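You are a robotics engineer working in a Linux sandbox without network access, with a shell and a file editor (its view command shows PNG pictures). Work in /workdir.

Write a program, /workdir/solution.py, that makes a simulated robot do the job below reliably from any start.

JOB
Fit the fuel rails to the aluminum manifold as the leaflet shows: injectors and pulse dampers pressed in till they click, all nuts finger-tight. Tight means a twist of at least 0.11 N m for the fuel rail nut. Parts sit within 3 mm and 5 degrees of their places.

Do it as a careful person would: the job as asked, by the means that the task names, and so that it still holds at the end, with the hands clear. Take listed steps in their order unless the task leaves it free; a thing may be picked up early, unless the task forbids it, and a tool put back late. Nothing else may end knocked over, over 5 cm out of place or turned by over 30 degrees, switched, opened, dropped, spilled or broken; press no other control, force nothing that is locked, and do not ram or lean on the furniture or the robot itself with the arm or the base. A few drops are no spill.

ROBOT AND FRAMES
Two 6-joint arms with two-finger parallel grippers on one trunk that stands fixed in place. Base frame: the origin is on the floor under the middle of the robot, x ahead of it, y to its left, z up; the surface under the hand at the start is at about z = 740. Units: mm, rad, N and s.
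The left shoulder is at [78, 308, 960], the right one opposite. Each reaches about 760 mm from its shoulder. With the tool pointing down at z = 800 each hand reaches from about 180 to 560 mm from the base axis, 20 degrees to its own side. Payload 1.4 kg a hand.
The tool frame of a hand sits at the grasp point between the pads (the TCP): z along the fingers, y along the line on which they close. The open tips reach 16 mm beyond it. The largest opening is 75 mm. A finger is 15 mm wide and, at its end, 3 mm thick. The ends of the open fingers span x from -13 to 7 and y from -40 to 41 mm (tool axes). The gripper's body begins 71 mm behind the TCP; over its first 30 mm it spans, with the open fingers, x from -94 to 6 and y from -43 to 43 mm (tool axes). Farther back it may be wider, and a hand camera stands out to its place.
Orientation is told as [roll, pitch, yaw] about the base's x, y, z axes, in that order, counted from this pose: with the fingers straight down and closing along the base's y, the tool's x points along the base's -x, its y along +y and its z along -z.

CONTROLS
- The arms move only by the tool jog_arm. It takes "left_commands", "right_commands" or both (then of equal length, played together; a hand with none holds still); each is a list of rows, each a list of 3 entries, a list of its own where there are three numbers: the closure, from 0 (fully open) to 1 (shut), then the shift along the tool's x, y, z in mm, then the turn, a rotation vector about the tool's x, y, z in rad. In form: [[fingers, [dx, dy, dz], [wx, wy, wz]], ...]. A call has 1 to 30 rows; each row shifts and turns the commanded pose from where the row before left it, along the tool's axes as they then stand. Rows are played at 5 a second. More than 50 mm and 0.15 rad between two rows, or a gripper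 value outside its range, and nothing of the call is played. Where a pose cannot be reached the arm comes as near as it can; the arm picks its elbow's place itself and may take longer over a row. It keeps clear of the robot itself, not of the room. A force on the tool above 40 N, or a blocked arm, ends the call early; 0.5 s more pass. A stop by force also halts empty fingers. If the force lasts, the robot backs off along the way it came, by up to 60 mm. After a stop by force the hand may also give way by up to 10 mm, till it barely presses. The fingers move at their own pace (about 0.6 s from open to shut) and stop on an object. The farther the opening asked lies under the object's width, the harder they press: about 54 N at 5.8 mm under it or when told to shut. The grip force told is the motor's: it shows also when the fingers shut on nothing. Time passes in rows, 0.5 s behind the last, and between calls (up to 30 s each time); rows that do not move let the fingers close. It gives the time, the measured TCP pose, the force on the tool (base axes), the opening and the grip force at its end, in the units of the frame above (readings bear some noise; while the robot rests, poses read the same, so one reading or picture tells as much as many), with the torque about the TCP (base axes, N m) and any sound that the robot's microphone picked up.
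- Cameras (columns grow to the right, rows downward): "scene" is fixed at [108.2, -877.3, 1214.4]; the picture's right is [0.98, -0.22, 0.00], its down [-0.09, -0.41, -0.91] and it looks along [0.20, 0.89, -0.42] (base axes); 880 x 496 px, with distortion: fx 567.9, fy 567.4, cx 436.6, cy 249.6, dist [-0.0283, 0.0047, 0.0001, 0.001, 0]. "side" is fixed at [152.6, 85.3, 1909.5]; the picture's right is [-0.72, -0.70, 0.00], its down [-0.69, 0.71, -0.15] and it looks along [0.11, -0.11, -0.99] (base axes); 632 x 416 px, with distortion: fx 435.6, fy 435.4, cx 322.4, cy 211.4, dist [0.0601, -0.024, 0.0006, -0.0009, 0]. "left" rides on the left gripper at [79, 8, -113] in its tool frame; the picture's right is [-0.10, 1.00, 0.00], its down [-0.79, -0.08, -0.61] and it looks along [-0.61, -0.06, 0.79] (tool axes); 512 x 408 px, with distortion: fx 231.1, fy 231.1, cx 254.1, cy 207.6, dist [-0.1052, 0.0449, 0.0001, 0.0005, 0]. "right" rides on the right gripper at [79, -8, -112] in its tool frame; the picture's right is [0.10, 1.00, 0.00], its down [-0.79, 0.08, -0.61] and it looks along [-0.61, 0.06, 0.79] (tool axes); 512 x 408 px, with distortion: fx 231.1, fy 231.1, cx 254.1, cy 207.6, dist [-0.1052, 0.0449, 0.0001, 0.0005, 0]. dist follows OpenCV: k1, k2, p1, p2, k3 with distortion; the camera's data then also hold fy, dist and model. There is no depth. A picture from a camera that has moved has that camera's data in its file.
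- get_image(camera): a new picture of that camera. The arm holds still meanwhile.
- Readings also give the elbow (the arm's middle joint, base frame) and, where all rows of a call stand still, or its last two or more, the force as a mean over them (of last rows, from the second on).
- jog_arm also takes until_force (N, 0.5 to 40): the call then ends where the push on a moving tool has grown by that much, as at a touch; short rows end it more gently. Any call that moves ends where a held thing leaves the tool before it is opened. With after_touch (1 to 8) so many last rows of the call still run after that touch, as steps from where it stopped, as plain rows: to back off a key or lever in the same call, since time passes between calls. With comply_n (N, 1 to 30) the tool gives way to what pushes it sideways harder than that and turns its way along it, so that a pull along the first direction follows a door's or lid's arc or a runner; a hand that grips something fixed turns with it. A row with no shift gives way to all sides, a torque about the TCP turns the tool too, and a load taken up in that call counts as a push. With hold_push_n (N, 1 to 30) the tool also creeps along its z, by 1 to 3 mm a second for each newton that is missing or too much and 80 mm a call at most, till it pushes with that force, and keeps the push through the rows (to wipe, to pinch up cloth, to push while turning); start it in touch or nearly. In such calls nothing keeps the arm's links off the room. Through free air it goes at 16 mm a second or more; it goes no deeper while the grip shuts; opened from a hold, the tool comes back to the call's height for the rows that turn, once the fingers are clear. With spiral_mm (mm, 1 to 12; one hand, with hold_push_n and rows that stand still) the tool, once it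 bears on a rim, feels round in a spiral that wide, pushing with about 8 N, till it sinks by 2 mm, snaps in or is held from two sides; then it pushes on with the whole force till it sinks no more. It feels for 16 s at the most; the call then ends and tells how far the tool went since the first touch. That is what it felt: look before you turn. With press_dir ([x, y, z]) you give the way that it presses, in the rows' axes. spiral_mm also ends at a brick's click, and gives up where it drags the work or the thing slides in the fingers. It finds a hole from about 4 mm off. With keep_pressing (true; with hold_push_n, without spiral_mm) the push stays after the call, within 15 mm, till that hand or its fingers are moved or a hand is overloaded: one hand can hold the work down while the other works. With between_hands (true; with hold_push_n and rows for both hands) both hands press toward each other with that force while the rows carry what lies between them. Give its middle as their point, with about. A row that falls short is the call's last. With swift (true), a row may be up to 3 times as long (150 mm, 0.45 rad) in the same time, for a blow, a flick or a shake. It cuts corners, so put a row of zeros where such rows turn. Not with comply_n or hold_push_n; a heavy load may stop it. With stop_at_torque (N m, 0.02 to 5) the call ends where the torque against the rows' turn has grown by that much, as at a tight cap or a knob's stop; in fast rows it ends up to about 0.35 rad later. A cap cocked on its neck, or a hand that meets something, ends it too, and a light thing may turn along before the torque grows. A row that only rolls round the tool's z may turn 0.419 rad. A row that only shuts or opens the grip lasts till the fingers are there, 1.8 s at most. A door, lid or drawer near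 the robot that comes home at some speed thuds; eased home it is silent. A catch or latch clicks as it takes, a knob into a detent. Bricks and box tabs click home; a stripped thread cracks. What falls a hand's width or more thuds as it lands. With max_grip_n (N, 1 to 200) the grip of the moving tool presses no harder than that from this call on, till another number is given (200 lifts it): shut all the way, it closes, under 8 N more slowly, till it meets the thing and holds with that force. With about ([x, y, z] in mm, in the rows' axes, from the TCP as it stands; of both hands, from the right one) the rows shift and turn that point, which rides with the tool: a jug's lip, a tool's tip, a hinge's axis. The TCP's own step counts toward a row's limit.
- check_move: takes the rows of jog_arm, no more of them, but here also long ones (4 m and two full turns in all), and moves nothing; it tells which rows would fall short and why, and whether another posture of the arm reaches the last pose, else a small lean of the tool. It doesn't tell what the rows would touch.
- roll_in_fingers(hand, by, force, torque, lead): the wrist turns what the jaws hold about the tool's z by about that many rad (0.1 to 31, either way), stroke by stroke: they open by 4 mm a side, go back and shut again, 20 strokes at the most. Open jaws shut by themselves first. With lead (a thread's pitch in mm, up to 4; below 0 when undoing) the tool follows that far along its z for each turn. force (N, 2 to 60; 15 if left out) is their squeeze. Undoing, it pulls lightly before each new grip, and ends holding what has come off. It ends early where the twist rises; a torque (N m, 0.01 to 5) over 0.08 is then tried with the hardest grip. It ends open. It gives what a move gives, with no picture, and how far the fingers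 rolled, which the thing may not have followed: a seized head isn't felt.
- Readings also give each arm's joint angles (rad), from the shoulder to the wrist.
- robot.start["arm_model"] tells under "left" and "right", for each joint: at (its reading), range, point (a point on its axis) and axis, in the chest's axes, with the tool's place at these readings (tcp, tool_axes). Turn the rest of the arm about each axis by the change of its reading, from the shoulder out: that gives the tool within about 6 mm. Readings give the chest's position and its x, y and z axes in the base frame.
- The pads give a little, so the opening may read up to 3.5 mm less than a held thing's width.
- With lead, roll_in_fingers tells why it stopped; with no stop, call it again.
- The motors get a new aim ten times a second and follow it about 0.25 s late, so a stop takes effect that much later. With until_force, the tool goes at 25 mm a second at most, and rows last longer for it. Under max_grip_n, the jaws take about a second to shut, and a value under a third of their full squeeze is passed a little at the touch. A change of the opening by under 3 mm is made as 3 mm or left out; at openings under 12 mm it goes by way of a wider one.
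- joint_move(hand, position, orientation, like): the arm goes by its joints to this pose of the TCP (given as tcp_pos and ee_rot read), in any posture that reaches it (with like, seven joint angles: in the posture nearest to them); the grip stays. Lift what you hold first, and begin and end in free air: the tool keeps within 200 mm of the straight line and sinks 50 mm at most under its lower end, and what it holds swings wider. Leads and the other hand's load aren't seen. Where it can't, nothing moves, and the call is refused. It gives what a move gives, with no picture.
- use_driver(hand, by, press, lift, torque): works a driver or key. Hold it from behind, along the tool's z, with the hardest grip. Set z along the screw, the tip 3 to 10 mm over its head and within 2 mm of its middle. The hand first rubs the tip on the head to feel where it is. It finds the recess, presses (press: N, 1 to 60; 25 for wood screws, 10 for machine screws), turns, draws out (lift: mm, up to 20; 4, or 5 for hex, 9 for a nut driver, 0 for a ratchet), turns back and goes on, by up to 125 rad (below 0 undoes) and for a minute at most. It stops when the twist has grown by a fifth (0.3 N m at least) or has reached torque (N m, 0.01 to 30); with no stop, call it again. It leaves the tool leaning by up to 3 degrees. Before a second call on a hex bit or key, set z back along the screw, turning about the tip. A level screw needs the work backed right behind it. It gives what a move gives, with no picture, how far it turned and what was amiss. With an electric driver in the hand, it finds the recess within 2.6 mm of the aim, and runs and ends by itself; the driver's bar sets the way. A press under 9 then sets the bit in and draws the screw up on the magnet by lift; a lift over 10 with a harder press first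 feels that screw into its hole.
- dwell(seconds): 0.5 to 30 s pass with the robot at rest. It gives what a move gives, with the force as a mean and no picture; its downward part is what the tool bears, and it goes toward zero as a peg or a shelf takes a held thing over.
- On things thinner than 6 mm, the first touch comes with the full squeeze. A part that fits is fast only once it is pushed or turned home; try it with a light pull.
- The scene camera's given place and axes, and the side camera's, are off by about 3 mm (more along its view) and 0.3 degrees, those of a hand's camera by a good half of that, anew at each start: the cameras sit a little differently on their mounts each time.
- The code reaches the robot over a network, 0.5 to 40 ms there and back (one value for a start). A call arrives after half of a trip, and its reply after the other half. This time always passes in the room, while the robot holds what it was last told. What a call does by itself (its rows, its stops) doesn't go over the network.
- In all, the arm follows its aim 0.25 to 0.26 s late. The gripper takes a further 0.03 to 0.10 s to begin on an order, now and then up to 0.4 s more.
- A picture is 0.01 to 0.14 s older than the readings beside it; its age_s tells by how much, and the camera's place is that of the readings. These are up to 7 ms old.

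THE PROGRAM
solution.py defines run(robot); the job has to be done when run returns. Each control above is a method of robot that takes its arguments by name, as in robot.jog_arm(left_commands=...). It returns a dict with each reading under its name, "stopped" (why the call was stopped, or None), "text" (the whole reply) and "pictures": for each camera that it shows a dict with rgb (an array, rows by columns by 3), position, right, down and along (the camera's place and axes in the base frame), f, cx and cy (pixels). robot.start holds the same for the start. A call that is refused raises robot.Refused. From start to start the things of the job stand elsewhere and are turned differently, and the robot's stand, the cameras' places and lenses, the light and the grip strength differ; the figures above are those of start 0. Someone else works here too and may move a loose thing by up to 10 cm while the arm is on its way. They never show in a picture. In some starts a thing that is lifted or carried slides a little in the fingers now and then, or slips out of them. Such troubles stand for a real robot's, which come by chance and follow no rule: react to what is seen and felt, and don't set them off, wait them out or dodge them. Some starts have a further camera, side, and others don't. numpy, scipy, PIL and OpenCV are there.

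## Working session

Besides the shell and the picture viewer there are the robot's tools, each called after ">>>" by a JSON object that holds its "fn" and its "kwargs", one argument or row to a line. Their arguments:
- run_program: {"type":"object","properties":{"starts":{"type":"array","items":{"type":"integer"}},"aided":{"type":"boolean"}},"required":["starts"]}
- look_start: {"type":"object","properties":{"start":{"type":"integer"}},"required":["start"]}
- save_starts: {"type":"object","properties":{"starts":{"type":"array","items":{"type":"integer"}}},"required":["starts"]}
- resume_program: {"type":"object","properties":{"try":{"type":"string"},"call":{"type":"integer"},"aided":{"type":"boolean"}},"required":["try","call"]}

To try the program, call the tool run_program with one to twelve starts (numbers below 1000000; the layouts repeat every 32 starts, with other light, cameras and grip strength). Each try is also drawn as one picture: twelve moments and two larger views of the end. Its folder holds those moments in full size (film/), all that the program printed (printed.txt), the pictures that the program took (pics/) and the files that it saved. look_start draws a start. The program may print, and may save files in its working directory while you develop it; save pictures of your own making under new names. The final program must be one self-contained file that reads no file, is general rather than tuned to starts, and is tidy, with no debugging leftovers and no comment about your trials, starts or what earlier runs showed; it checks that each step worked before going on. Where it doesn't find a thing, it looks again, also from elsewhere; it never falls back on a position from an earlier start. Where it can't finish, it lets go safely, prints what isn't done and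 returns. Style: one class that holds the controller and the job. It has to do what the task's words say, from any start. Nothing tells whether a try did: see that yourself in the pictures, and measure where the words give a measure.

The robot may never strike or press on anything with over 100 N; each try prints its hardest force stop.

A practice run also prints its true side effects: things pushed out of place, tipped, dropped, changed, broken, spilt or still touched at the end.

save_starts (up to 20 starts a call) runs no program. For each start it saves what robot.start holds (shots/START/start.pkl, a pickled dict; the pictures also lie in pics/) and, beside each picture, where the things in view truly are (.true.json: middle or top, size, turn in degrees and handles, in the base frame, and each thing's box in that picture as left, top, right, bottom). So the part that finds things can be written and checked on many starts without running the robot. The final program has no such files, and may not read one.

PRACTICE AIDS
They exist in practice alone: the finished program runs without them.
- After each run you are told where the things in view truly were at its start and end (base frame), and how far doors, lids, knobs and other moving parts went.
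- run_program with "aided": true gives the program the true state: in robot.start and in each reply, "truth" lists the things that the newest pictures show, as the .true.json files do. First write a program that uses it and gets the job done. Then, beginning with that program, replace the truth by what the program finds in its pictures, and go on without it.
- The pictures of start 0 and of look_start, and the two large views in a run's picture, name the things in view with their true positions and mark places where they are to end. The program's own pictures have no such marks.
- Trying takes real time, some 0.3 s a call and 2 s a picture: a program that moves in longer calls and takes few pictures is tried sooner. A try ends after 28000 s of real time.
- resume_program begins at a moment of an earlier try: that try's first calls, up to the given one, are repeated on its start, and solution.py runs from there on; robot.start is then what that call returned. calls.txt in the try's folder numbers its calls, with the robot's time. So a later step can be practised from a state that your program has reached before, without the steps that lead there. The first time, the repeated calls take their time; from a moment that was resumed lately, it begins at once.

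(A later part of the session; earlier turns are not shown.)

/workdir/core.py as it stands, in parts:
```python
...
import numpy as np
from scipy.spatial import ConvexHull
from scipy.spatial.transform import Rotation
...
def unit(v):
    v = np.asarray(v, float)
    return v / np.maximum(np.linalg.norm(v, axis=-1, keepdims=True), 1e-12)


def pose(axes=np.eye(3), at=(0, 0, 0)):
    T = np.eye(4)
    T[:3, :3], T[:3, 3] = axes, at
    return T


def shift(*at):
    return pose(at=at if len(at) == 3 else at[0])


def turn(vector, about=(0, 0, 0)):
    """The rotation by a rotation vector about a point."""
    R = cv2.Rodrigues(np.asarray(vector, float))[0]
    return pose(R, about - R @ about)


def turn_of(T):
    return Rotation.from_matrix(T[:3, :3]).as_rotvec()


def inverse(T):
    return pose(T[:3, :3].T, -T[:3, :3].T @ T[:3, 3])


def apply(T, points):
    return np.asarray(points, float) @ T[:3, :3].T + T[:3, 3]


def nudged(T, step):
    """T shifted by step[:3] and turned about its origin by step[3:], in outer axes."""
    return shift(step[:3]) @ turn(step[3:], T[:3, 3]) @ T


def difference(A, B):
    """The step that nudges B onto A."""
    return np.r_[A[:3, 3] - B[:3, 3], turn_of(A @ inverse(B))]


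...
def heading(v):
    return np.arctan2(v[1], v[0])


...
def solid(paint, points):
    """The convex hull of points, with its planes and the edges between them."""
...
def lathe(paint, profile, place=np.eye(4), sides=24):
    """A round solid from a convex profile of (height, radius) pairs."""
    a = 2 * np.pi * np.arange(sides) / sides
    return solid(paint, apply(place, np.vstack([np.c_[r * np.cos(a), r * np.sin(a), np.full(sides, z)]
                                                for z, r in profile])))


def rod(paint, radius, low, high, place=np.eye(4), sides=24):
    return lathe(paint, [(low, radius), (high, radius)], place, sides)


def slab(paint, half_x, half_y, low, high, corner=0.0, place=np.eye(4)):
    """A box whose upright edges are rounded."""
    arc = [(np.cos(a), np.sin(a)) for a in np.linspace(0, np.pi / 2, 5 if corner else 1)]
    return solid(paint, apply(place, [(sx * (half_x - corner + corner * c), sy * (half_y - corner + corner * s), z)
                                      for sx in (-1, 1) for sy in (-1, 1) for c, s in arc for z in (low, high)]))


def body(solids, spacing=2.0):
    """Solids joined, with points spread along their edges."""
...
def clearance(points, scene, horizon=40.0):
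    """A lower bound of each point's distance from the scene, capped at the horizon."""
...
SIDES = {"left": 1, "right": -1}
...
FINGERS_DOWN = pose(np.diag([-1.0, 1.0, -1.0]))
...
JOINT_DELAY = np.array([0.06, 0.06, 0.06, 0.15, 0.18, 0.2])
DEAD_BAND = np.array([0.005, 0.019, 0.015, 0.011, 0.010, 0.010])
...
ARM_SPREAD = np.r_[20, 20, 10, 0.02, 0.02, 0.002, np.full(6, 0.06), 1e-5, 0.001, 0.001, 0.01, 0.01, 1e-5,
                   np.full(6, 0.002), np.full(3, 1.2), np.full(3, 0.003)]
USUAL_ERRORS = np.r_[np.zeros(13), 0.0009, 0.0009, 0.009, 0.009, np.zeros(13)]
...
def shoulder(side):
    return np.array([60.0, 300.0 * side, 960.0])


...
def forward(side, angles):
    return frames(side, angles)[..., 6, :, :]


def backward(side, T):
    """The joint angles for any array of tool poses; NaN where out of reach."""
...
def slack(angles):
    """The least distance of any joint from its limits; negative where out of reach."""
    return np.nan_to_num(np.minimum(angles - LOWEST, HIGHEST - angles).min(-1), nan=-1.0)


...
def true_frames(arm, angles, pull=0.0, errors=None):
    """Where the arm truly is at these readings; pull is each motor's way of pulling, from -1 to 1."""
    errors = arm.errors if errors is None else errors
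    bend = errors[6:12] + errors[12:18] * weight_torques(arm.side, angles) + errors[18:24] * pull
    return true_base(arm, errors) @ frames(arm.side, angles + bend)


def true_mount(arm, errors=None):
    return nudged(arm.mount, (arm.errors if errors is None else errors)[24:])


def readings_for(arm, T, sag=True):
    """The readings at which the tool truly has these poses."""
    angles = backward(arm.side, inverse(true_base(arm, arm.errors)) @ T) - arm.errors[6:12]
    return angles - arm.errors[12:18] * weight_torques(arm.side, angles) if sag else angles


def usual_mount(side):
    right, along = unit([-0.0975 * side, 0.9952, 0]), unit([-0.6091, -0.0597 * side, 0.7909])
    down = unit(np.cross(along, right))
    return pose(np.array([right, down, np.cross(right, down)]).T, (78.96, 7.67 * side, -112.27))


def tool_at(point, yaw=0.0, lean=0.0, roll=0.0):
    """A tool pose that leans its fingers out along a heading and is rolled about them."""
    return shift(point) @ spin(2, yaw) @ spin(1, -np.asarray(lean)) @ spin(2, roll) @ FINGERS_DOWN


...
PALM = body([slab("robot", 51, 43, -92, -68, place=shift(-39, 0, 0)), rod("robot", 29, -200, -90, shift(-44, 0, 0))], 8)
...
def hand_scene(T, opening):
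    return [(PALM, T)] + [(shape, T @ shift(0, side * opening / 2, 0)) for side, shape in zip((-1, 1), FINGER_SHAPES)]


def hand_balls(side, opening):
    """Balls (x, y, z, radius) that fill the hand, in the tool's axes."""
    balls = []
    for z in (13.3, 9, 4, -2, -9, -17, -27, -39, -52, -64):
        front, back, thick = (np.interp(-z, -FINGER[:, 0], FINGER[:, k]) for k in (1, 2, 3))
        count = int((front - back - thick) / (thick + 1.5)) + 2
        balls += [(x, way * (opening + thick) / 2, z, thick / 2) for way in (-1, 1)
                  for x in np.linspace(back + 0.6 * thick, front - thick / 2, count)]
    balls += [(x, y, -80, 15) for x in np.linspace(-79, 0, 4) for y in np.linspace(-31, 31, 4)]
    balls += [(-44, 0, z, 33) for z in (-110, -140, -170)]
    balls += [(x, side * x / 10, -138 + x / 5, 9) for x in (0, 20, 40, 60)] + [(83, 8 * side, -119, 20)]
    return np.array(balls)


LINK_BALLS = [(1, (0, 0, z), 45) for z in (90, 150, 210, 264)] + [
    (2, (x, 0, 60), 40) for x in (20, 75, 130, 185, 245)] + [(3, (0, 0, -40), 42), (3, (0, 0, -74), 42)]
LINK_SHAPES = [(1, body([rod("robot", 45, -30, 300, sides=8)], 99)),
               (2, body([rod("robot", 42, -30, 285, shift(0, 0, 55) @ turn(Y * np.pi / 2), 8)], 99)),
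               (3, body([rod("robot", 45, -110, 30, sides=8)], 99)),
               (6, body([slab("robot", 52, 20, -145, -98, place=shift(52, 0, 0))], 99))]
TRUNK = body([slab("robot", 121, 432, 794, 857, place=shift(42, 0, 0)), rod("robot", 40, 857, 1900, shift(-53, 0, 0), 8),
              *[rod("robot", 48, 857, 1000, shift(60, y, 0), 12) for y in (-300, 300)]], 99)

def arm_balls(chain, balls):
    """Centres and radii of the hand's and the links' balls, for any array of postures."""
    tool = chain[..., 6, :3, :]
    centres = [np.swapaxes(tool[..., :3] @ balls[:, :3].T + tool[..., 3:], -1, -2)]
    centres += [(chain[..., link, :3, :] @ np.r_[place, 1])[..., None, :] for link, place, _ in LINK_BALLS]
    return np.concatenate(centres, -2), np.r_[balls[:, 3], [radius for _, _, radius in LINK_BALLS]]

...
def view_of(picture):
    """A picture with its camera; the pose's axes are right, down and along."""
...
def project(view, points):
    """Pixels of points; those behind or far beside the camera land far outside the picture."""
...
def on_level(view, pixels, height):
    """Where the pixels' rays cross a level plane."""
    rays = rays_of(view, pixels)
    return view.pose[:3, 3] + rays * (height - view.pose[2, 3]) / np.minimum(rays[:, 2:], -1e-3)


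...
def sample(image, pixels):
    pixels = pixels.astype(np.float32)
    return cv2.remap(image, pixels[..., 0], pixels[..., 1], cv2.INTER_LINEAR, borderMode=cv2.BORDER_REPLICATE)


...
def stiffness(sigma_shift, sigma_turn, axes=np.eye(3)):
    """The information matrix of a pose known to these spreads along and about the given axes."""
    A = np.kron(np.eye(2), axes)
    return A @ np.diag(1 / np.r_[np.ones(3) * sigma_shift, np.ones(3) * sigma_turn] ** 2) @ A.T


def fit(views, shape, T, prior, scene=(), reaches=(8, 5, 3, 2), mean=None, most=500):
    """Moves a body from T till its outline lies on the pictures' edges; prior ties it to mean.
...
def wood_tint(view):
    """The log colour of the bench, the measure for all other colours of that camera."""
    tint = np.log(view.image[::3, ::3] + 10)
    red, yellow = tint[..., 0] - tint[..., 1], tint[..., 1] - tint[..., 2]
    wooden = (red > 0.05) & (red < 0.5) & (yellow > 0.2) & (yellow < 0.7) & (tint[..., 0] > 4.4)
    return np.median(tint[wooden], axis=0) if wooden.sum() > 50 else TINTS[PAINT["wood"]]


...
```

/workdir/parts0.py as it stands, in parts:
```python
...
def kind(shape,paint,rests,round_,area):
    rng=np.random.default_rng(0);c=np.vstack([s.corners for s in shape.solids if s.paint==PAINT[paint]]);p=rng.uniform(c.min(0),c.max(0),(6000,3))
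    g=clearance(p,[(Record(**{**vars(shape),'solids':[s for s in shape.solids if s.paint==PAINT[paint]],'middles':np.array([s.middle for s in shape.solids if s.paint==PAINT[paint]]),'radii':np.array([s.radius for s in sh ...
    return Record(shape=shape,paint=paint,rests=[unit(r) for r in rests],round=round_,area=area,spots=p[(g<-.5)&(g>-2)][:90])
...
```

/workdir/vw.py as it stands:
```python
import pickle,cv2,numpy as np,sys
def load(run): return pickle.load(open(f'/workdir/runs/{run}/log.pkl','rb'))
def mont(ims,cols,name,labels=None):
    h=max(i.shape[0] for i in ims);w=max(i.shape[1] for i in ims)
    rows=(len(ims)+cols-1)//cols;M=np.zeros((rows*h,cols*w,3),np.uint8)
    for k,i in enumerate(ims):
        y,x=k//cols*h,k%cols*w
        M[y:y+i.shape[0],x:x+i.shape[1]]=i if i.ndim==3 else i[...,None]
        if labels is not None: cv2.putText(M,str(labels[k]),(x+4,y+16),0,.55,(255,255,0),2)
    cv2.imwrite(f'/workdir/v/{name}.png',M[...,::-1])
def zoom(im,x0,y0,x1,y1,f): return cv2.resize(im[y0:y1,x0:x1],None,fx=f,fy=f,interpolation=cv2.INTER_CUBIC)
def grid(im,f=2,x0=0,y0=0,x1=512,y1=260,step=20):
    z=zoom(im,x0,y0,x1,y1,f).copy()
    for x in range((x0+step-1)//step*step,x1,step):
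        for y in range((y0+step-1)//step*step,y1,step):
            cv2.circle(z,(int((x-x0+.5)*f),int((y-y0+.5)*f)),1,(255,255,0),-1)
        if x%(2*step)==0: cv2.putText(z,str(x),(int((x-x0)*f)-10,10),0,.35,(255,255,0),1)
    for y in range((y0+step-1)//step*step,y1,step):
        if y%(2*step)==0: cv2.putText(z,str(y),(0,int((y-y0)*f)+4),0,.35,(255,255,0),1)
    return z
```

View /workdir/v/a.png

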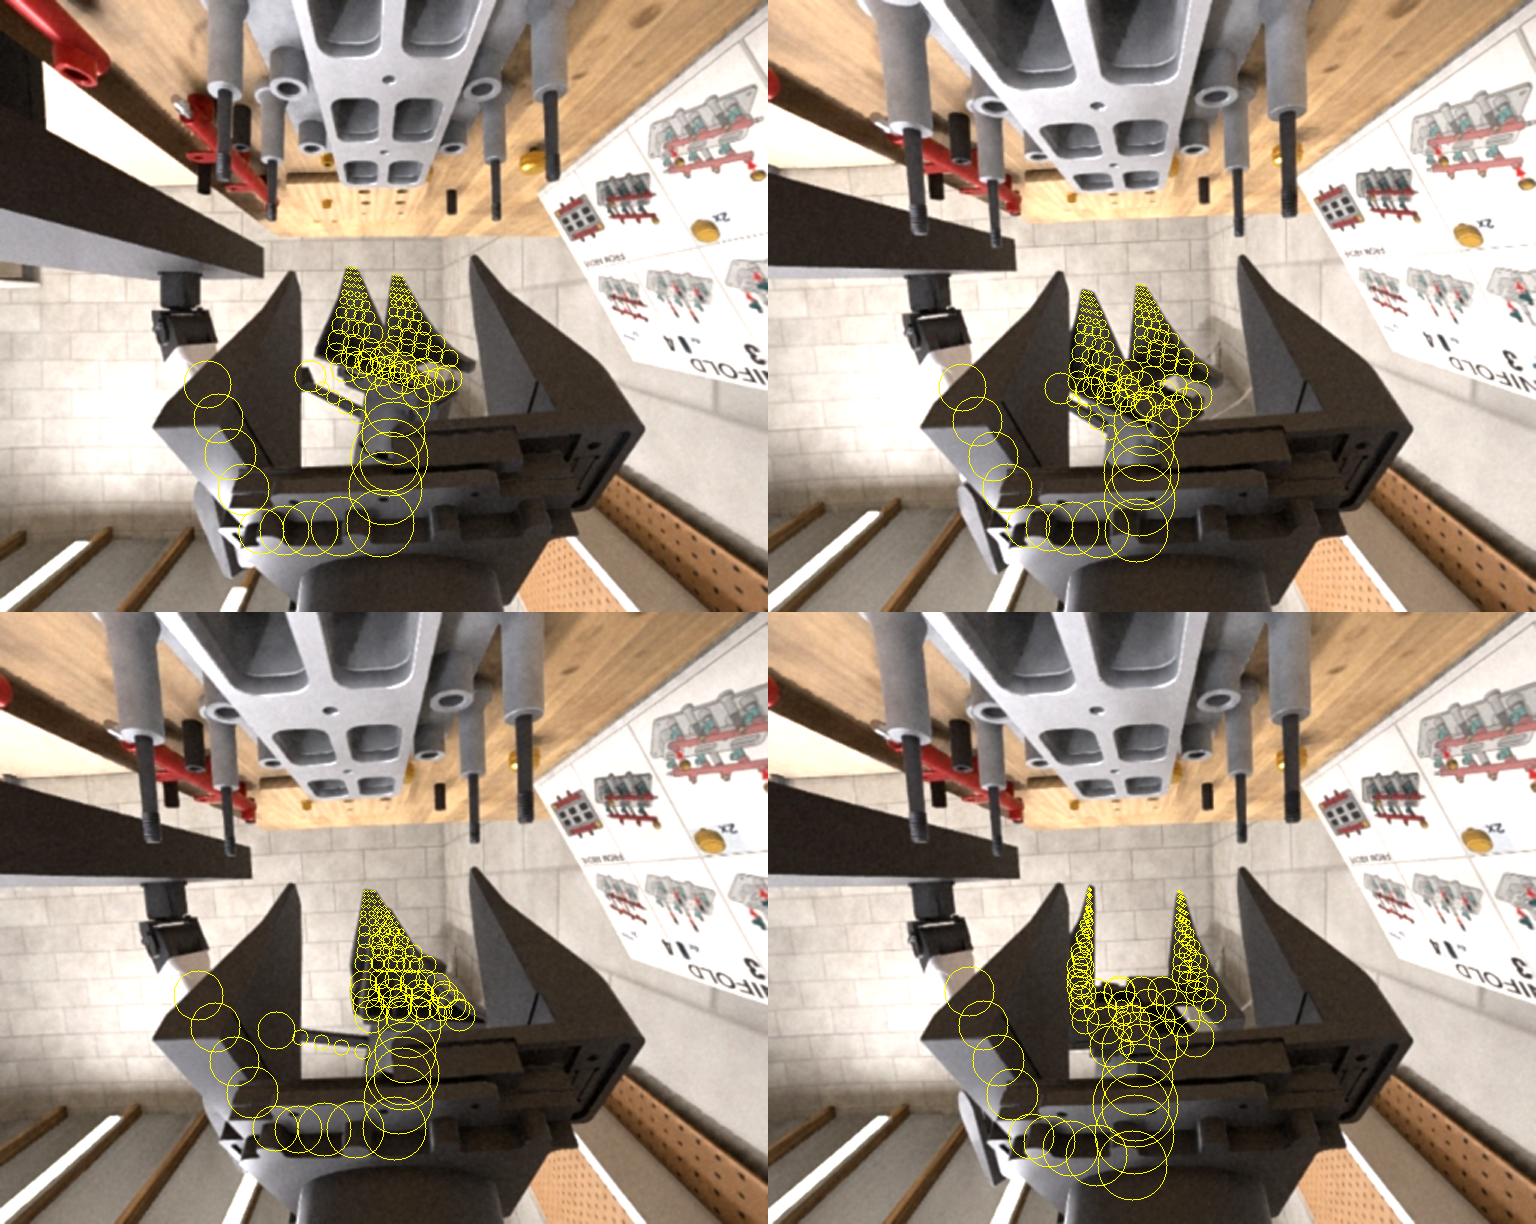

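```bash
cd /workdir; sed -i 's|-138 + x / 5, 9)|-128 + x / 9, 10)|' src/b_arm.py
cat > src/d_parts.py <<'E'


# ---------------------------------------------------------------------------
# The things of the job, each with its z axis up as it is fitted and its origin at its foot
# ---------------------------------------------------------------------------

BENCH = 740.0
PLATE_TOP, BOSS_TOP, PORT_TOP, POST_TOP, STUD_TOP = 8.0, 29.6, 53.9, 60.2, 109.1
BORES = [(x, y) for x in (66, -66) for y in (-90, 0, 90)]
STUDS = [(x, y) for x in (90, -90) for y in (-45, 45)]
ALONG_X = turn(Y * np.pi / 2)


def mark(radius, height, x=0.0, y=0.0):
    """The dark mouth of a round hole."""
    return rod("hole", radius, height - 0.1, height + 0.05, shift(x, y, 0))


def manifold_shape():
    solids = [slab("alloy", 84, 146, 0, PLATE_TOP, 14), slab("alloy", 42, 128, PORT_TOP - 7, PORT_TOP, 14)]
    for x, y in BORES:
        port = shift(20 * np.sign(x), y, 0)
        solids += [slab("alloy", 18.5, 32, PLATE_TOP, PORT_TOP - 7, 10, port),
                   slab("hole", 14.7, 27.8, PORT_TOP - 0.1, PORT_TOP + 0.05, 9.6, port),
                   rod("alloy", 12.8, PLATE_TOP, BOSS_TOP, shift(x, y, 0)), mark(7.3, BOSS_TOP, x, y)]
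    for x, y in STUDS:
        at = shift(x, y, 0)
        solids += [rod("alloy", 15, 0, PLATE_TOP, at), lathe("alloy", [(PLATE_TOP, 12), (20, 8.9)], at),
                   rod("alloy", 8.9, PLATE_TOP, POST_TOP, at), rod("black", 3.4, POST_TOP, STUD_TOP - 13.7, at),
                   lathe("black", [(STUD_TOP - 13.7, 3.72), (STUD_TOP - 1.5, 3.72), (STUD_TOP, 2.2)], at),
                   mark(4.13, PLATE_TOP, 66 * np.sign(x), 132 * np.sign(y))]
    return body(solids, 3)


MANIFOLD = manifold_shape()
LEAFLET_LEAN = 0.53
LEAFLET = body([slab("paper", 0.5, 210, 0, 297, place=shift(0, 0, 9) @ turn(LEAFLET_LEAN * Y))], 6)


def wedge(half_width):
    """The room that the leaflet and its stand take, from the foot of its face back."""
    return body([solid("paper", [(x, y, z) for y in (-half_width, half_width)
                                 for x, z in ((-6, 0), (148, 268), (170, 268), (170, 0))])], 999)
E
cat >> src/e_finder.py <<'E'


def spot_manifold(view):
    """A rough pose of the manifold: where the picture, seen from above, shows a grey top with six dark ports."""
    xs, ys = np.arange(200, 800, 4.0), np.arange(-400, 400, 4.0)
    grid = np.stack([*np.meshgrid(xs, ys, indexing="ij"), np.full((len(xs), len(ys)), BENCH + PORT_TOP)], -1)
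    tint = np.log(sample(view.image, project(view, grid)) + 10)
    light, warmth = tint.mean(2), np.clip(tint[..., 0] - tint[..., 2], 0, 0.4)
    patch, found = np.stack(np.meshgrid(*[np.arange(-34, 35) * 4.0] * 2, indexing="ij"), -1), []
    for yaw in np.radians(np.arange(-48, 49, 6)):
        x, y = np.moveaxis(np.abs(patch @ turn(yaw * Z)[:2, :2]), -1, 0)
        top = (x < 41) & (y < 128)
        ports = (np.abs(x - 20) < 14) & ((y < 27) | (np.abs(y - 90) < 27))

        def mean(image, mask):
            return cv2.filter2D(image, -1, (mask / mask.sum()).astype(np.float32))

        spread = np.sqrt(np.maximum(mean(light ** 2, top) - mean(light, top) ** 2, 0) + 0.01)
        marks = (mean(light, top & ~ports) - mean(light, ports)) / (2 * spread) - 1.5 * mean(warmth, top)
        i, j = np.unravel_index(marks.argmax(), marks.shape)
        found.append((marks[i, j], shift(xs[i], ys[j], BENCH) @ turn(yaw * Z)))
    return max(found, key=lambda item: item[0])[1]


def levelled(T, height=BENCH):
    return shift(T[0, 3], T[1, 3], height) @ turn(heading(T[:3, 0]) * Z)


def refine_arm(arm, manifold, free=(3.0, 3.0, 0.01)):
    """Estimates an arm's errors from its sightings of the manifold; gives each sighting's miss in mm.

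    The manifold's x, y and yaw are estimated along, within the spreads that free gives.
    """
    angles, pulls, seen, roots = (np.array([getattr(s, name) for s in arm.sightings])
                                  for name in ("angles", "pull", "seen", "root"))

    def misses(x):
        cameras = true_frames(arm, angles, pulls, x[:-3])[:, 6] @ true_mount(arm, x[:-3])
        here = cameras @ seen
        there = nudged(manifold, np.r_[x[-3:-1], 0, 0, 0, x[-1]])
        turns = Rotation.from_matrix(here[:, :3, :3] @ there[:3, :3].T).as_rotvec()
        return np.c_[here[:, :3, 3] - there[:3, 3], turns]

    spread, mean = np.r_[ARM_SPREAD, free], np.r_[arm.expected, 0, 0, 0]
    spread[24:30] = arm.mount_spread
    x = np.r_[arm.errors, 0, 0, 0]
    for tolerance in (100, 10, 4, 4):
        miss = np.einsum("nij,nj->ni", roots, misses(x))
        weight = 1 / np.sqrt(1 + (miss ** 2).sum(1, keepdims=True) / tolerance ** 2)
        J = np.array([((np.einsum("nij,nj->ni", roots, misses(x + 1e-3 * step)) - miss) * weight).ravel() * 1e3
                      for step in np.diag(spread)]).T
        x -= spread * np.linalg.solve(J.T @ J + np.eye(len(x)), J.T @ (miss * weight).ravel() + (x - mean) / spread)
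    arm.errors = x[:-3]
    return np.linalg.norm(misses(x) * [1, 1, 1, 150, 150, 150], axis=1)
E
cat > src/g_job.py <<'E'


# ---------------------------------------------------------------------------
# The controller and the job
# ---------------------------------------------------------------------------

GAZE = unit([-0.33, 0.0, 0.94])


class Job:
    """Drives both arms and does the steps of the leaflet."""

    def __init__(self, robot):
        self.robot = robot
        self.random = np.random.default_rng(0)
        self.arms = [Record(name=name, side=side, mount=usual_mount(side), errors=USUAL_ERRORS.copy(),
                            expected=USUAL_ERRORS.copy(), mount_spread=ARM_SPREAD[24:], sightings=[], closure=0.0,
                            lag=np.array([-DEAD_BAND, DEAD_BAND]), held=None, doubt=45.0)
                     for name, side in SIDES.items()]
        self.manifold = None
        self.fixtures = []
        self.parts = []
        self.read(robot.start)
        for arm in self.arms:
            arm.command = arm.tool
            camera = robot.start["pictures"].get(arm.name) or robot.get_image(camera=arm.name)["pictures"][arm.name]
            arm.told_mount = inverse(arm.tool) @ view_of(camera).pose

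    # ----- Moving -----

    def read(self, reply):
        self.reply = reply
        for arm in self.arms:
            if arm.name + "_tcp_pos" in reply:
                axes = Rotation.from_euler("xyz", reply[arm.name + "_ee_rot"]).as_matrix()
                arm.tool = pose(axes, reply[arm.name + "_tcp_pos"]) @ FINGERS_DOWN
                arm.angles = backward(arm.side, arm.tool)
                arm.force = np.array(reply[arm.name + "_force"])
                arm.moment = np.array(reply[arm.name + "_moment"])
                arm.opening = reply[arm.name + "_gripper_width"]

    def pull(self, arm):
        return np.nan_to_num(np.tanh((backward(arm.side, arm.command) - arm.angles) / 0.002))

    def posture(self, arm):
        return true_frames(arm, arm.angles, self.pull(arm))

    def tool(self, arm):
        return self.posture(arm)[6]

    def play(self, arm, commands, **options):
        """Plays commanded poses as rows; gives whether all were played."""
        for first in range(0, len(commands), 30):
            rows = []
            for T in commands[first:first + 30]:
                step = inverse(arm.command) @ T
                rows.append([arm.closure, step[:3, 3].tolist(), turn_of(step).tolist()])
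                arm.command = T
            self.read(self.robot.jog_arm(**{arm.name + "_commands": rows}, **options))
            if self.reply["stopped"] or "out of reach" in self.reply["text"]:
                log("STOPPED", self.reply["stopped"], self.reply["text"][:300])
                self.anchor(arm)
                return False
        return True

    def anchor(self, arm):
        """Makes the commanded pose known again."""
        T = arm.tool
        try:
            self.read(self.robot.joint_move(hand=arm.name, position=T[:3, 3].tolist(), orientation=Rotation.from_matrix(
                (T @ FINGERS_DOWN)[:3, :3]).as_euler("xyz").tolist()))
        except self.robot.Refused as refusal:
            log("anchor refused", refusal)
        arm.command = T

    def follow(self, arm, path, speed=1.0, rest=2, **options):
        """Runs along joint readings with eased ends, leading the joints by their friction and their delay."""
        path = np.vstack([arm.angles, path])
        tools = forward(arm.side, path)
        effort = np.maximum(np.linalg.norm(np.diff(tools[:, :3, 3], axis=0), axis=1) / 44,
                            np.linalg.norm(np.diff(path, axis=0), axis=1) / 0.15)
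        along = np.r_[0, np.cumsum(effort + 1e-9)]
        count = int(along[-1] / speed) + 1
        while True:
            pace = np.minimum(np.minimum(np.arange(1, count + 1), np.arange(count, 0, -1)), 3.0)
            marks = np.r_[0, np.cumsum(pace) / pace.sum(), np.ones(rest)] * along[-1]
            angles = np.stack([np.interp(marks, along, column) for column in path.T], 1)
            steps, ways, way = np.diff(angles, axis=0), [], np.zeros(6)
            for step in steps:
                way = np.where(np.abs(step) > 0.0004, np.sign(step), way)
                ways.append(way)
            ways = np.array(ways)
            resting = np.nan_to_num(backward(arm.side, arm.command) - arm.angles).clip(*arm.lag)
            lead = np.where(ways > 0, arm.lag[1], np.where(ways < 0, arm.lag[0], resting))
            ahead = np.vstack([steps[1:], np.zeros(6)])
            commands = forward(arm.side, angles[1:] + lead + JOINT_DELAY * 5 * np.where(
                steps * ahead > 0, np.sign(steps) * np.minimum(np.abs(steps), np.abs(ahead)), 0))
            rows = np.abs([difference(B, A) for A, B in zip([arm.command, *commands], commands)])
            if np.linalg.norm(rows[1:, :3], axis=1).max(initial=0) < 49 and np.linalg.norm(
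                    rows[1:, 3:], axis=1).max(initial=0) < 0.148:
                break
            count += 1 + count // 12
        pieces = int(max(np.linalg.norm(rows[0, :3]) / 49, np.linalg.norm(rows[0, 3:]) / 0.148)) + 1
        first = difference(commands[0], arm.command)
        before = arm.angles
        if not self.play(arm, [nudged(arm.command, first * k / pieces) for k in range(1, pieces)] + list(commands),
                         **options):
            return False
        trail = backward(arm.side, arm.command) - arm.angles
        for row, sign in enumerate((-1, 1)):
            moved = (way == sign) & (sign * (arm.angles - angles[max(len(angles) - rest - 5, 0)]) > 0.001)
            arm.lag[row] = np.where(moved & (np.abs(trail - sign * DEAD_BAND) < 0.8 * DEAD_BAND), trail, arm.lag[row])
        return True

    def scene(self, arm=None, without=()):
        """All that stands about, for an arm that has to keep clear of it."""
        things = [(TRUNK, np.eye(4)), (MANIFOLD, self.manifold), *self.fixtures]
        things += [(part.kind.shape, part.pose) for part in self.parts
                   if not any(part is other for other in (*without, *(a.held for a in self.arms)))]
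        for other in self.arms:
            if other is not arm and arm is not None:
                chain = self.posture(other)
                things += hand_scene(chain[6], other.opening) + [(shape, chain[k]) for k, shape in LINK_SHAPES]
        return things

    def room(self, arm, angles, scene, opening=None, load=None):
        """The least clearance of the arm in each of these postures; load is the balls of what it holds."""
        balls = hand_balls(arm.side, arm.opening if opening is None else opening)
        balls = balls if load is None else np.vstack([balls, load])
        centres, radii = arm_balls(true_frames(arm, angles), balls)
        gaps = np.minimum(clearance(centres.reshape(-1, 3), scene, 75).reshape(centres.shape[:-1]),
                          centres[..., 2] - BENCH)
        return (gaps - radii).min(-1)

    def route(self, arm, goal):
        """A path of joint readings to the goal that keeps clear of everything, or None."""
        scene, start = self.scene(arm), arm.angles
        load = None
        wanted = min(arm.doubt + 12, 28)
        ends = np.minimum(self.room(arm, np.array([start, goal]), scene, load=load) - 1, wanted)
        points = forward(arm.side, np.array([start, goal]))[:, :3, 3]

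        def leg(a, b):
            return np.linspace(a, b, int(np.abs((b - a) * [500, 500, 400, 240, 180, 100]).sum() / 22) + 2)[1:]

        def clear(a, b):
            path = leg(a, b)
            apart = np.linalg.norm(forward(arm.side, path)[:, None, :3, 3] - points, axis=2)
            apart += 60 * np.linalg.norm(path[:, None] - [start, goal], axis=2)
            return (self.room(arm, path, scene, load=load) >= np.minimum((ends + 0.12 * apart).min(1), wanted)).all()

        def lifted(angles):
            T = forward(arm.side, angles)
            inward = unit((shoulder(arm.side) - T[:3, 3]) * [1, 1, 0]) * np.sign(angles[1])
            tries = backward(arm.side, np.array([shift(up * Z + back * inward) @ T for up in (70, 150) for back in (0, 50)]))
            return list(tries[slack(tries) > 0])

        nodes = [start, goal, *lifted(start), *lifted(goal)]
        known = {}
        for _ in range(4):
            apart = np.linalg.norm((np.array(nodes)[:, None] - nodes) * [2, 2, 2, 1, 1, 1], axis=2) + 0.3
            while True:
                for (i, j), free in known.items():
                    apart[i, j] = apart[j, i] = apart[i, j] if free else 0
                before = dijkstra(apart, indices=1, return_predecessors=True)[1]
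                if before[0] < 0:
                    break
                order = [0]
                while order[-1] != 1:
                    order.append(before[order[-1]])
                for i, j in zip(order, order[1:]):
                    if not known.setdefault((i, j), (i, j) in known or clear(nodes[i], nodes[j])):
                        break
                else:
                    return np.vstack([leg(nodes[i], nodes[j]) for i, j in zip(order, order[1:])])
            share = self.random.uniform(-0.1, 1.1, (60, 1))
            tries = start + share * (goal - start) + self.random.normal([0, -0.35, 0, 0, 0, 0], 0.35, (60, 6))
            tries = tries[slack(tries) > 0]
            nodes += list(tries[self.room(arm, tries, scene, load=load) > wanted][:7])
        return None

    def travel(self, arm, goal):
        """Goes to joint readings through free air; gives whether it got there."""
        path = self.route(arm, goal)
        if path is None:
            log("no route", arm.name, goal)
        return path is not None and self.follow(arm, path)

    def park(self, arm):
        goal = np.array([0.9 * arm.side, -0.1, 0.35, -0.5, 0, 0])
        return np.abs(arm.angles - goal).max() < 0.1 or self.travel(arm, goal)

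    # ----- Looking -----

    def look(self, arm):
        """A picture from the hand, placed by what is known of the arm's errors."""
        view = view_of(self.robot.get_image(camera=arm.name)["pictures"][arm.name])
        arm.tool = view.pose @ inverse(arm.told_mount)
        arm.angles = backward(arm.side, arm.tool)
        view.arm, view.angles, view.pull = arm, arm.angles, self.pull(arm)
        view.wood = wood_tint(view)
        view.own = hand_scene(inverse(true_mount(arm)), arm.opening)
        keep(view)
        return self.placed(view)

    def placed(self, view):
        view.pose = true_frames(view.arm, view.angles, view.pull)[6] @ true_mount(view.arm)
        return view

    def viewpoints(self, arm, point, distances, count=400):
        """Random clear postures in which the hand's camera has the point in plain sight."""
        draw = self.random.uniform
        T = tool_at((0, 0, 0), heading(point - shoulder(arm.side)) + draw(-1, 1, count), draw(-0.4, 0.9, count),
                    draw(-1.8, 1.8, count))
        T[:, :3, 3] = point - (T[:, :3, :3] @ (arm.mount[:3, 3] + GAZE * draw(*distances, (count, 1)))[..., None])[..., 0]
        angles = readings_for(arm, T)
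        angles = angles[slack(angles) > 0.08]
        return angles[self.room(arm, angles, self.scene(arm)) > min(arm.doubt + 12, 29)]

    def find_manifold(self):
        """The manifold's pose from the fixed cameras, else from the hands'."""
        views = [view_of(picture) for name, picture in self.robot.start["pictures"].items() if name not in SIDES]
        prior = stiffness([20, 20, 0.1], [1e-3, 1e-3, 0.1])
        fits = [fit(views, MANIFOLD, spot_manifold(view), prior, reaches=(4, 3, 2, 2)) for view in views]
        best = max(fits, key=lambda found: max(found.scores, default=0))
        log("manifold", best.scores, best.pose[:3, 3], heading(best.pose[:3, 0]))
        self.manifold = levelled(best.pose)
        self.fixtures = [(wedge(420), self.manifold @ shift(140, 0, 0))]

    def fit_mount(self, arm):
        """Finds how the camera sits on its mount from the open fingertips in its picture."""
        view = view_of(self.robot.start["pictures"][arm.name])
        view.pose, view.size = arm.mount, np.array([view.size[0], 262])
        tips = body([solid("robot", apply(T, s.corners)) for shape, T in hand_scene(np.eye(4), arm.opening)[1:]
                     for s in shape.solids])
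        eye = arm.mount[:3, 3]
        lever = np.block([[np.eye(3), np.cross(eye, np.eye(3))], [np.zeros((3, 3)), np.eye(3)]])
        prior = lever.T @ np.diag(ARM_SPREAD[24:] ** -2.0) @ lever
        found = fit([view], tips, np.eye(4), prior, [(PALM, np.eye(4))], reaches=(5, 4, 3, 2, 2))
        log("mount", found.score, difference(inverse(found.pose) @ arm.mount, arm.mount))
        if found.score > 0.4:
            arm.mount = inverse(found.pose) @ arm.mount
            arm.mount_spread = np.r_[0.3, 0.2, 0.3, 0.002, 0.002, 0.002]

    def sight_manifold(self, view):
        """Fits the manifold in a hand's picture and adds that to the arm's sightings."""
        arm, best = view.arm, None
        for attempt in range(12 if arm.doubt > 10 else 2):
            guess = nudged(self.manifold, np.r_[self.random.normal(0, arm.doubt / 3 * (attempt > 0), 3), 0, 0, 0])
            found = fit([view], MANIFOLD, guess, stiffness(arm.doubt, arm.doubt / 500), most=400,
                        reaches=(20, 14, 10, 8, 5, 3) if arm.doubt > 10 or attempt else (6, 4))
            found = fit([view], MANIFOLD, found.pose, stiffness(20, 0.1), reaches=(3, 2, 2), most=1000)
            best = found if best is None or found.score > best.score else best
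            if best.score > 0.55:
                break
        log("sight", arm.name, attempt, round(best.score, 2), round(best.count), difference(best.pose, self.manifold) * [1, 1, 1, 57, 57, 57])
        if best.score < 0.45 or best.count < 80:
            return False
        spread = np.linalg.inv(best.seen + stiffness(20, 0.1)) + np.linalg.inv(stiffness(0.3, 0.001))
        arm.sightings.append(Record(angles=view.angles, pull=view.pull, seen=inverse(view.pose) @ best.pose,
                                    root=np.linalg.cholesky(np.linalg.inv(spread)).T))
        misses = refine_arm(arm, self.manifold, (0.01, 0.01, 1e-4))
        arm.doubt = max(3.0, 45 / len(arm.sightings) ** 1.3)
        log("   misses", misses)
        return True

    def calibrate(self, arm, count=10):
        """Learns the arm's errors from pictures of the manifold, taken in postures as unlike as can be."""
        taken = []
        for attempt in range(2 * count):
            if len(arm.sightings) >= count:
                return True
            reach = (290, 340) if len(arm.sightings) < 2 else (200, 300)
            options = np.vstack([self.viewpoints(arm, apply(self.manifold, (0, y * arm.side, PORT_TOP)), reach, 150)
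                                 for y in (-20, 30, 80)])
            if not len(options):
                continue
            weights = np.array([3, 1.5, 1.5, 1.2, 1.2, 0.5])
            novelty = np.linalg.norm((options[:, None] - np.reshape(taken, (-1, 6))) * weights, axis=2).min(1, initial=9)
            goal = options[np.argmax(novelty - 0.2 * np.abs(options - arm.angles).max(1))]
            taken.append(goal)
            if self.travel(arm, goal):
                self.sight_manifold(self.look(arm))
        return len(arm.sightings) > count / 2
E
sed -i 's/^from scipy.spatial import ConvexHull/from scipy.sparse.csgraph import dijkstra\nfrom scipy.spatial import ConvexHull/' src/a_geometry.py
cat build.py
cat > src/z_dev.py <<'E'


import pickle, sys, time, os
KEPT = []
T0 = time.time()
JOB = [None]
np.set_printoptions(precision=2, suppress=True, linewidth=170)


def log(*words):
    print("%5.0f %5.0f" % (JOB[0].reply["clock"] if JOB[0] else 0, time.time() - T0), *words, flush=True)


def keep(view):
    KEPT.append(view)
E
cat > fake.py <<'E'
"kinematic stand-in for the robot: no pictures, checks row limits"
from dev import *
class Fake:
    class Refused(Exception): pass
    def __init__(s,n):
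        s.start=pickle.load(open(f'/workdir/shots/{n}/start.pkl','rb'));s.r={k:v for k,v in s.start.items() if k!='pictures'};s.rows=0
        s.T={h:pose(Rotation.from_euler('xyz',s.r[h+'_ee_rot']).as_matrix(),s.r[h+'_tcp_pos'])@FINGERS_DOWN for h in SIDES}
    def jog_arm(s,**k):
        for h in SIDES:
            for g,d,w in k.get(h+'_commands',[]):
                assert np.linalg.norm(d)<=50 and np.linalg.norm(w)<=.15
                s.T[h]=s.T[h]@shift(d)@turn(w);s.r['clock']+=.2;s.r[h+'_gripper_width']=75*(1-g)
            s.r[h+'_tcp_pos']=s.T[h][:3,3];s.r[h+'_ee_rot']=Rotation.from_matrix((s.T[h]@FINGERS_DOWN)[:3,:3]).as_euler('xyz')
        s.r['clock']+=.5;s.r['stopped']=None;s.r['text']='';return dict(s.r)
E
export OMP_NUM_THREADS=1; python - <<'E'
from fake import *
import core
for n in (0,8):
    j=Job(Fake(n));core.JOB[0]=j;j.find_manifold()
    for a in j.arms: j.fit_mount(a);log(j.park(a),a.tool[:3,3])
    def sight(v): v.sightings.append(0);v.doubt=max(3.0, 45 / len(v.sightings) ** 1.3);log(v.angles,v.tool[:3,3])
    j.look=lambda a:a;j.sight_manifold=sight
    for a in j.arms: j.calibrate(a);j.park(a)
E
```

```text
import glob,sys
src=''.join(open(f).read() for f in sorted(glob.glob('/workdir/src/*.py')))
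open('/workdir/core.py','w').write(src)
    0     1 manifold [np.float64(0.17099027612233608), np.float64(0.9527839065425807)] [399.9   51.46 740.  ] 2.4445100271251274e-05
    0     1 mount 0.7288610774633447 [ 0.29 -0.43 -1.23 -0.   -0.    0.  ]
    0     1 no route left [ 0.9  -0.1   0.35 -0.5   0.    0.  ]
    0     1 False [284.2 423.5 962.1]
    0     1 mount 0.6720542921560431 [-0.3  -0.83  1.9  -0.    0.    0.  ]
    0     1 no route right [-0.9  -0.1   0.35 -0.5   0.    0.  ]
    0     1 False [ 323.  -226.6  968.4]
    0     2 no route left [ 0.9  -0.1   0.35 -0.5   0.    0.  ]
    0     2 no route right [-0.9  -0.1   0.35 -0.5   0.    0.  ]
    0     3 manifold [np.float64(0.8898538565920896), np.float64(0.13213308720658587)] [ 553.67 -101.67  740.  ] -0.0024122724774882304
    0     3 mount 0.5053922219402058 [-0.48  0.22 -0.62 -0.   -0.    0.  ]
    0     3 no route left [ 0.9  -0.1   0.35 -0.5   0.    0.  ]
    0     3 False [315.8 103.3 969.5]
    0     3 mount 0.5298704278959582 [ 1.47  0.2   0.31 -0.    0.   -0.  ]
    0     3 no route right [-0.9  -0.1   0.35 -0.5   0.    0.  ]
    0     3 False [ 335.2 -264.5 1012.6]
    0     4 no route left [ 0.9  -0.1   0.35 -0.5   0.    0.  ]
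    0     4 no route right [-0.9  -0.1   0.35 -0.5   0.    0.  ]
```

```bash
cd /workdir; python - <<'E'
import re
def sub(f,a,b):
    s=open(f).read();assert s.count(a)==1,(s.count(a),a);open(f,'w').write(s.replace(a,b))
sub('src/b_arm.py','for z in (90, 150, 210, 264)','for z in (150, 210, 264)')
sub('src/b_arm.py','rod("robot", 48, 857, 1000','rod("robot", 48, 857, 990')
sub('src/g_job.py','''        fits = [fit(views, MANIFOLD, spot_manifold(view), prior, reaches=(4, 3, 2, 2)) for view in views]
        best = max(fits, key=lambda found: max(found.scores, default=0))''','''        fits = [fit([view], MANIFOLD, spot_manifold(view), prior, reaches=(4, 3, 2, 2)) for view in views]
        best = max(fits, key=lambda found: found.score)''')
E
cat > ed.py <<'E'
def sub(f,a,b):
    f='/workdir/src/'+f if '/' not in f else f
    s=open(f).read();assert s.count(a)==1,(s.count(a),a);open(f,'w').write(s.replace(a,b))
def between(f,a,b,new):
    "replace from the start of a up to (not including) b"
    f='/workdir/src/'+f if '/' not in f else f
    s=open(f).read();assert s.count(a)==1,(s.count(a),a);i=s.index(a);j=s.index(b,i+len(a)) if b else len(s);open(f,'w').write(s[:i]+new+s[j:])
E
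cat > t1.py <<'E'
from fake import *
import core
for n in (0,8):
    j=Job(Fake(n));core.JOB[0]=j;j.find_manifold()
    for a in j.arms: j.fit_mount(a);log(j.park(a),a.tool[:3,3])
    def sight(v): v.sightings.append(0);v.doubt=max(3.0, 45 / len(v.sightings) ** 1.3);log(v.angles,v.tool[:3,3])
    j.look=lambda a:a;j.sight_manifold=sight
    for a in j.arms: j.calibrate(a);j.park(a)
E
export OMP_NUM_THREADS=1; python t1.py
```

```text
    0     0 manifold [np.float64(0.9526065340763027)] [399.9   51.44 740.  ] -0.0001150943071522055
    0     0 mount 0.7288610774633447 [ 0.29 -0.43 -1.23 -0.   -0.    0.  ]
    3     0 True [223.1  504.25 977.24]
    3     0 mount 0.6720542921560431 [-0.3  -0.83  1.9  -0.    0.    0.  ]
    6     0 True [ 219.79 -506.84  977.24]
    9     1 [ 0.17 -0.52  1.15 -1.25 -0.68  0.74] [281.03 207.77 923.58]
   14     1 [-1.29  0.38  0.28 -0.41  0.88  1.35] [236.46  53.63 899.8 ]
   18     1 [-0.36  0.75 -0.44 -0.25 -0.09  0.41] [419.32 127.76 900.33]
   24     1 [-0.7  -0.33  1.15 -1.62  0.07 -0.98] [319.07 143.07 889.53]
   27     1 [-0.22  0.2   0.47 -0.94 -0.73 -1.46] [391.87 146.04 894.71]
   30     1 [-0.88  0.45  0.01 -0.67  0.22 -0.64] [358.48  35.3  909.99]
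   35     1 [-1.1  -0.15  0.96 -1.47  0.66  1.29] [268.51  39.9  896.43]
   39     1 [-0.56  0.09  0.66 -1.14  0.17  1.69] [360.28  93.29 875.92]
   41     1 [-0.21 -0.05  1.18 -1.97 -0.4   1.21] [343.13 134.55 874.77]
   44     1 [-0.75 -0.57  1.13 -1.3   0.41  1.52] [282.92 128.22 921.72]
   53     1 [ 0.03  0.34  0.2  -0.59  0.83  0.25] [ 372.03 -175.68  936.28]
   58     1 [ 1.37  0.33  0.26 -0.74 -0.83 -1.62] [228.15  48.91 906.14]
   62     1 [ 0.72  1.01 -0.9  -0.2   0.03 -0.44] [401.42  32.97 890.45]
   69     1 [ 0.89  0.08  0.96 -1.86  0.01  1.56] [338.71 -21.94 877.75]
   71     1 [ 0.26 -0.25  1.05 -1.44  0.61  1.8 ] [ 350.22 -160.23  898.87]
   74     2 [ 0.82  0.46 -0.01 -0.74  0.14  1.79] [390.67  25.23 913.51]
   82     2 [ 0.56  0.04  0.59 -1.23  0.21 -1.37] [345.28 -31.48 932.73]
   85     2 [ 1.1  -0.18  0.97 -1.45 -0.66 -1.64] [269.29 -32.84 905.17]
   88     2 [ 0.85  0.56 -0.04 -0.76 -0.38 -1.45] [376.9   30.51 875.98]
   91     2 [ 0.47  0.65 -0.18 -0.74  0.59 -0.52] [402.99   0.26 908.35]
    0     2 manifold [np.float64(0.8951391371842855)] [ 544.85 -103.97  740.  ] 0.0005805825373723428
    0     2 mount 0.5053922219402058 [-0.48  0.22 -0.62 -0.   -0.    0.  ]
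    4     2 True [219.79 506.84 977.24]
    4     2 mount 0.5298704278959582 [ 1.47  0.2   0.31 -0.    0.   -0.  ]
    6     2 True [ 219.79 -506.84  977.24]
   11     2 [-0.15  0.85 -0.51 -0.57 -0.85 -0.63] [520.27 123.14 906.21]
   16     2 [-1.11  0.91 -0.6  -0.44  0.9   0.86] [371.24 -80.02 899.59]
   20     2 [-0.69  0.21  0.6  -1.66  0.25  1.56] [421.53  -2.05 919.17]
   23     2 [-0.57  0.77 -0.32 -0.99  0.1   0.94] [515.23 -12.44 875.47]
   29     2 [-0.53  0.45  0.34 -1.63 -0.46 -1.42] [497.08   6.08 897.65]
   32     3 [-0.98  0.87 -0.1  -1.53  0.48 -1.07] [ 469.16 -105.13  841.72]
   35     3 [-0.8   1.11 -1.01 -0.62  0.09 -0.51] [496.57 -98.94 885.28]
   37     3 [-0.44  0.98 -0.94 -0.35 -0.39 -0.72] [521.74  41.39 920.46]
   41     3 [-0.68  0.74 -0.35 -0.85 -0.1  -1.86] [515.22 -35.54 901.61]
   45     3 [-0.27  0.66 -0.06 -1.11 -0.8  -1.11] [524.38  75.87 880.27]
   53     3 [-0.25  0.37  0.26 -1.01  0.75 -0.48] [ 460.58 -270.6   926.44]
   59     3 [ 0.87  0.64 -0.02 -0.82 -0.86  0.09] [419.75 -73.36 895.3 ]
   63     3 [ 0.29  1.02 -0.92 -0.29  0.39  0.69] [ 536.23 -118.92  892.21]
   68     3 [ 0.41  0.07  0.88 -1.8  -0.25  0.14] [ 423.5  -191.76  871.62]
   74     3 [ 0.31  0.43 -0.09 -0.65 -0.21 -1.74] [ 498.48 -149.9   942.86]
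   78     3 [ 0.13  0.8  -0.21 -1.06  0.61 -0.34] [ 544.03 -127.19  861.89]
   81     3 [ 0.61  0.83 -0.68 -0.32 -0.46 -0.3 ] [475.31 -87.67 927.61]
   85     3 [ 0.44  0.47  0.04 -0.91 -0.03  1.3 ] [ 501.33 -146.23  904.86]
   88     3 [ 0.01  0.12  0.8  -1.67  0.51  1.37] [ 465.23 -252.3   883.66]
   90     3 [ 0.04  0.28  0.2  -0.86  0.37  1.61] [ 490.89 -261.63  927.25]
```

```bash
cd /workdir; cat > solution.py <<'E'
import sys,os
os.environ['OMP_NUM_THREADS']='1';os.environ['OPENBLAS_NUM_THREADS']='1'
sys.path.insert(0,'/workdir')
def run(robot):
    sys.stdout=sys.stderr=open('out.txt','w')
    g={};exec(open('/workdir/exp.py').read(),g);g['run'](robot)
E
cat > exp.py <<'E'
from dev import *
import core,os,traceback
cv2.setNumThreads(1)
def slim(v): return Record(**{**{k:x for k,x in vars(v).items() if k not in('likeness','own','arm')},'image':v.image.astype(np.float16),'name':v.arm.name})
def run(robot):
    print('wall',time.time(),os.getcwd())
    n=int(os.getcwd().split('start')[-1])%32;truth=pickle.load(open('/workdir/truth.pkl','rb'))[n]
    j=Job(robot);core.JOB[0]=j
    try:
        j.find_manifold()
        for a in j.arms: j.fit_mount(a);log(j.park(a),a.tool[:3,3])
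        for a in j.arms: j.calibrate(a);j.park(a);log(a.errors[:6],a.errors[6:24]*57,a.errors[24:],a.lag*1000)
        if n==0:
            v=view_of(robot.start['pictures']['side'])
            for p in on_level(v,[(260,124),(300.5,146.5)],762): truth.append(dict(name='damper',centre=p,size=[31,31,27]))
        j.fixtures+=[(body([slab('wood',450,700,0,42)],999),shift(600,0,740))]
        seen={}
        for a in j.arms:
            for t in truth:
                c=np.array(t['centre'])
                if (c[1]>100)!=(a.side>0) or c[0]>600: continue
                key=t['name']+str(t.get('tilt'));seen[key]=seen.get(key,0)+1
                if seen[key]>(2 if n==0 else 1): continue
                taken=[]
                for k in range(5):
                    p=c+(Y*(k-2)*60 if t['name']=='fuel rail' else 0)
                    a.doubt=-4;o=j.viewpoints(a,p,(160,200),1500)
                    if not len(o): o=j.viewpoints(a,p,(200,260),1500)
                    if not len(o): continue
                    d=unit(apply(np.eye(4),(true_frames(a,o)[:,6]@a.mount)[:,:3,3])-p)
                    i=np.argmax(np.linalg.norm(d[:,None]-np.reshape(taken,(-1,3)),axis=2).min(1,initial=9)-.05*np.abs(o-a.angles).max(1));taken.append(d[i])
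                    if j.travel(a,o[i]): v=j.look(a);v.thing=t;log(t['name'],c,(a.angles-o[i])*1000)
            j.park(a)
    except Exception: traceback.print_exc()
    pickle.dump((j.arms,j.manifold,[slim(v) for v in core.KEPT]),open('views.pkl','wb'));print('wall',time.time())
E
```

```text
(no output)
```

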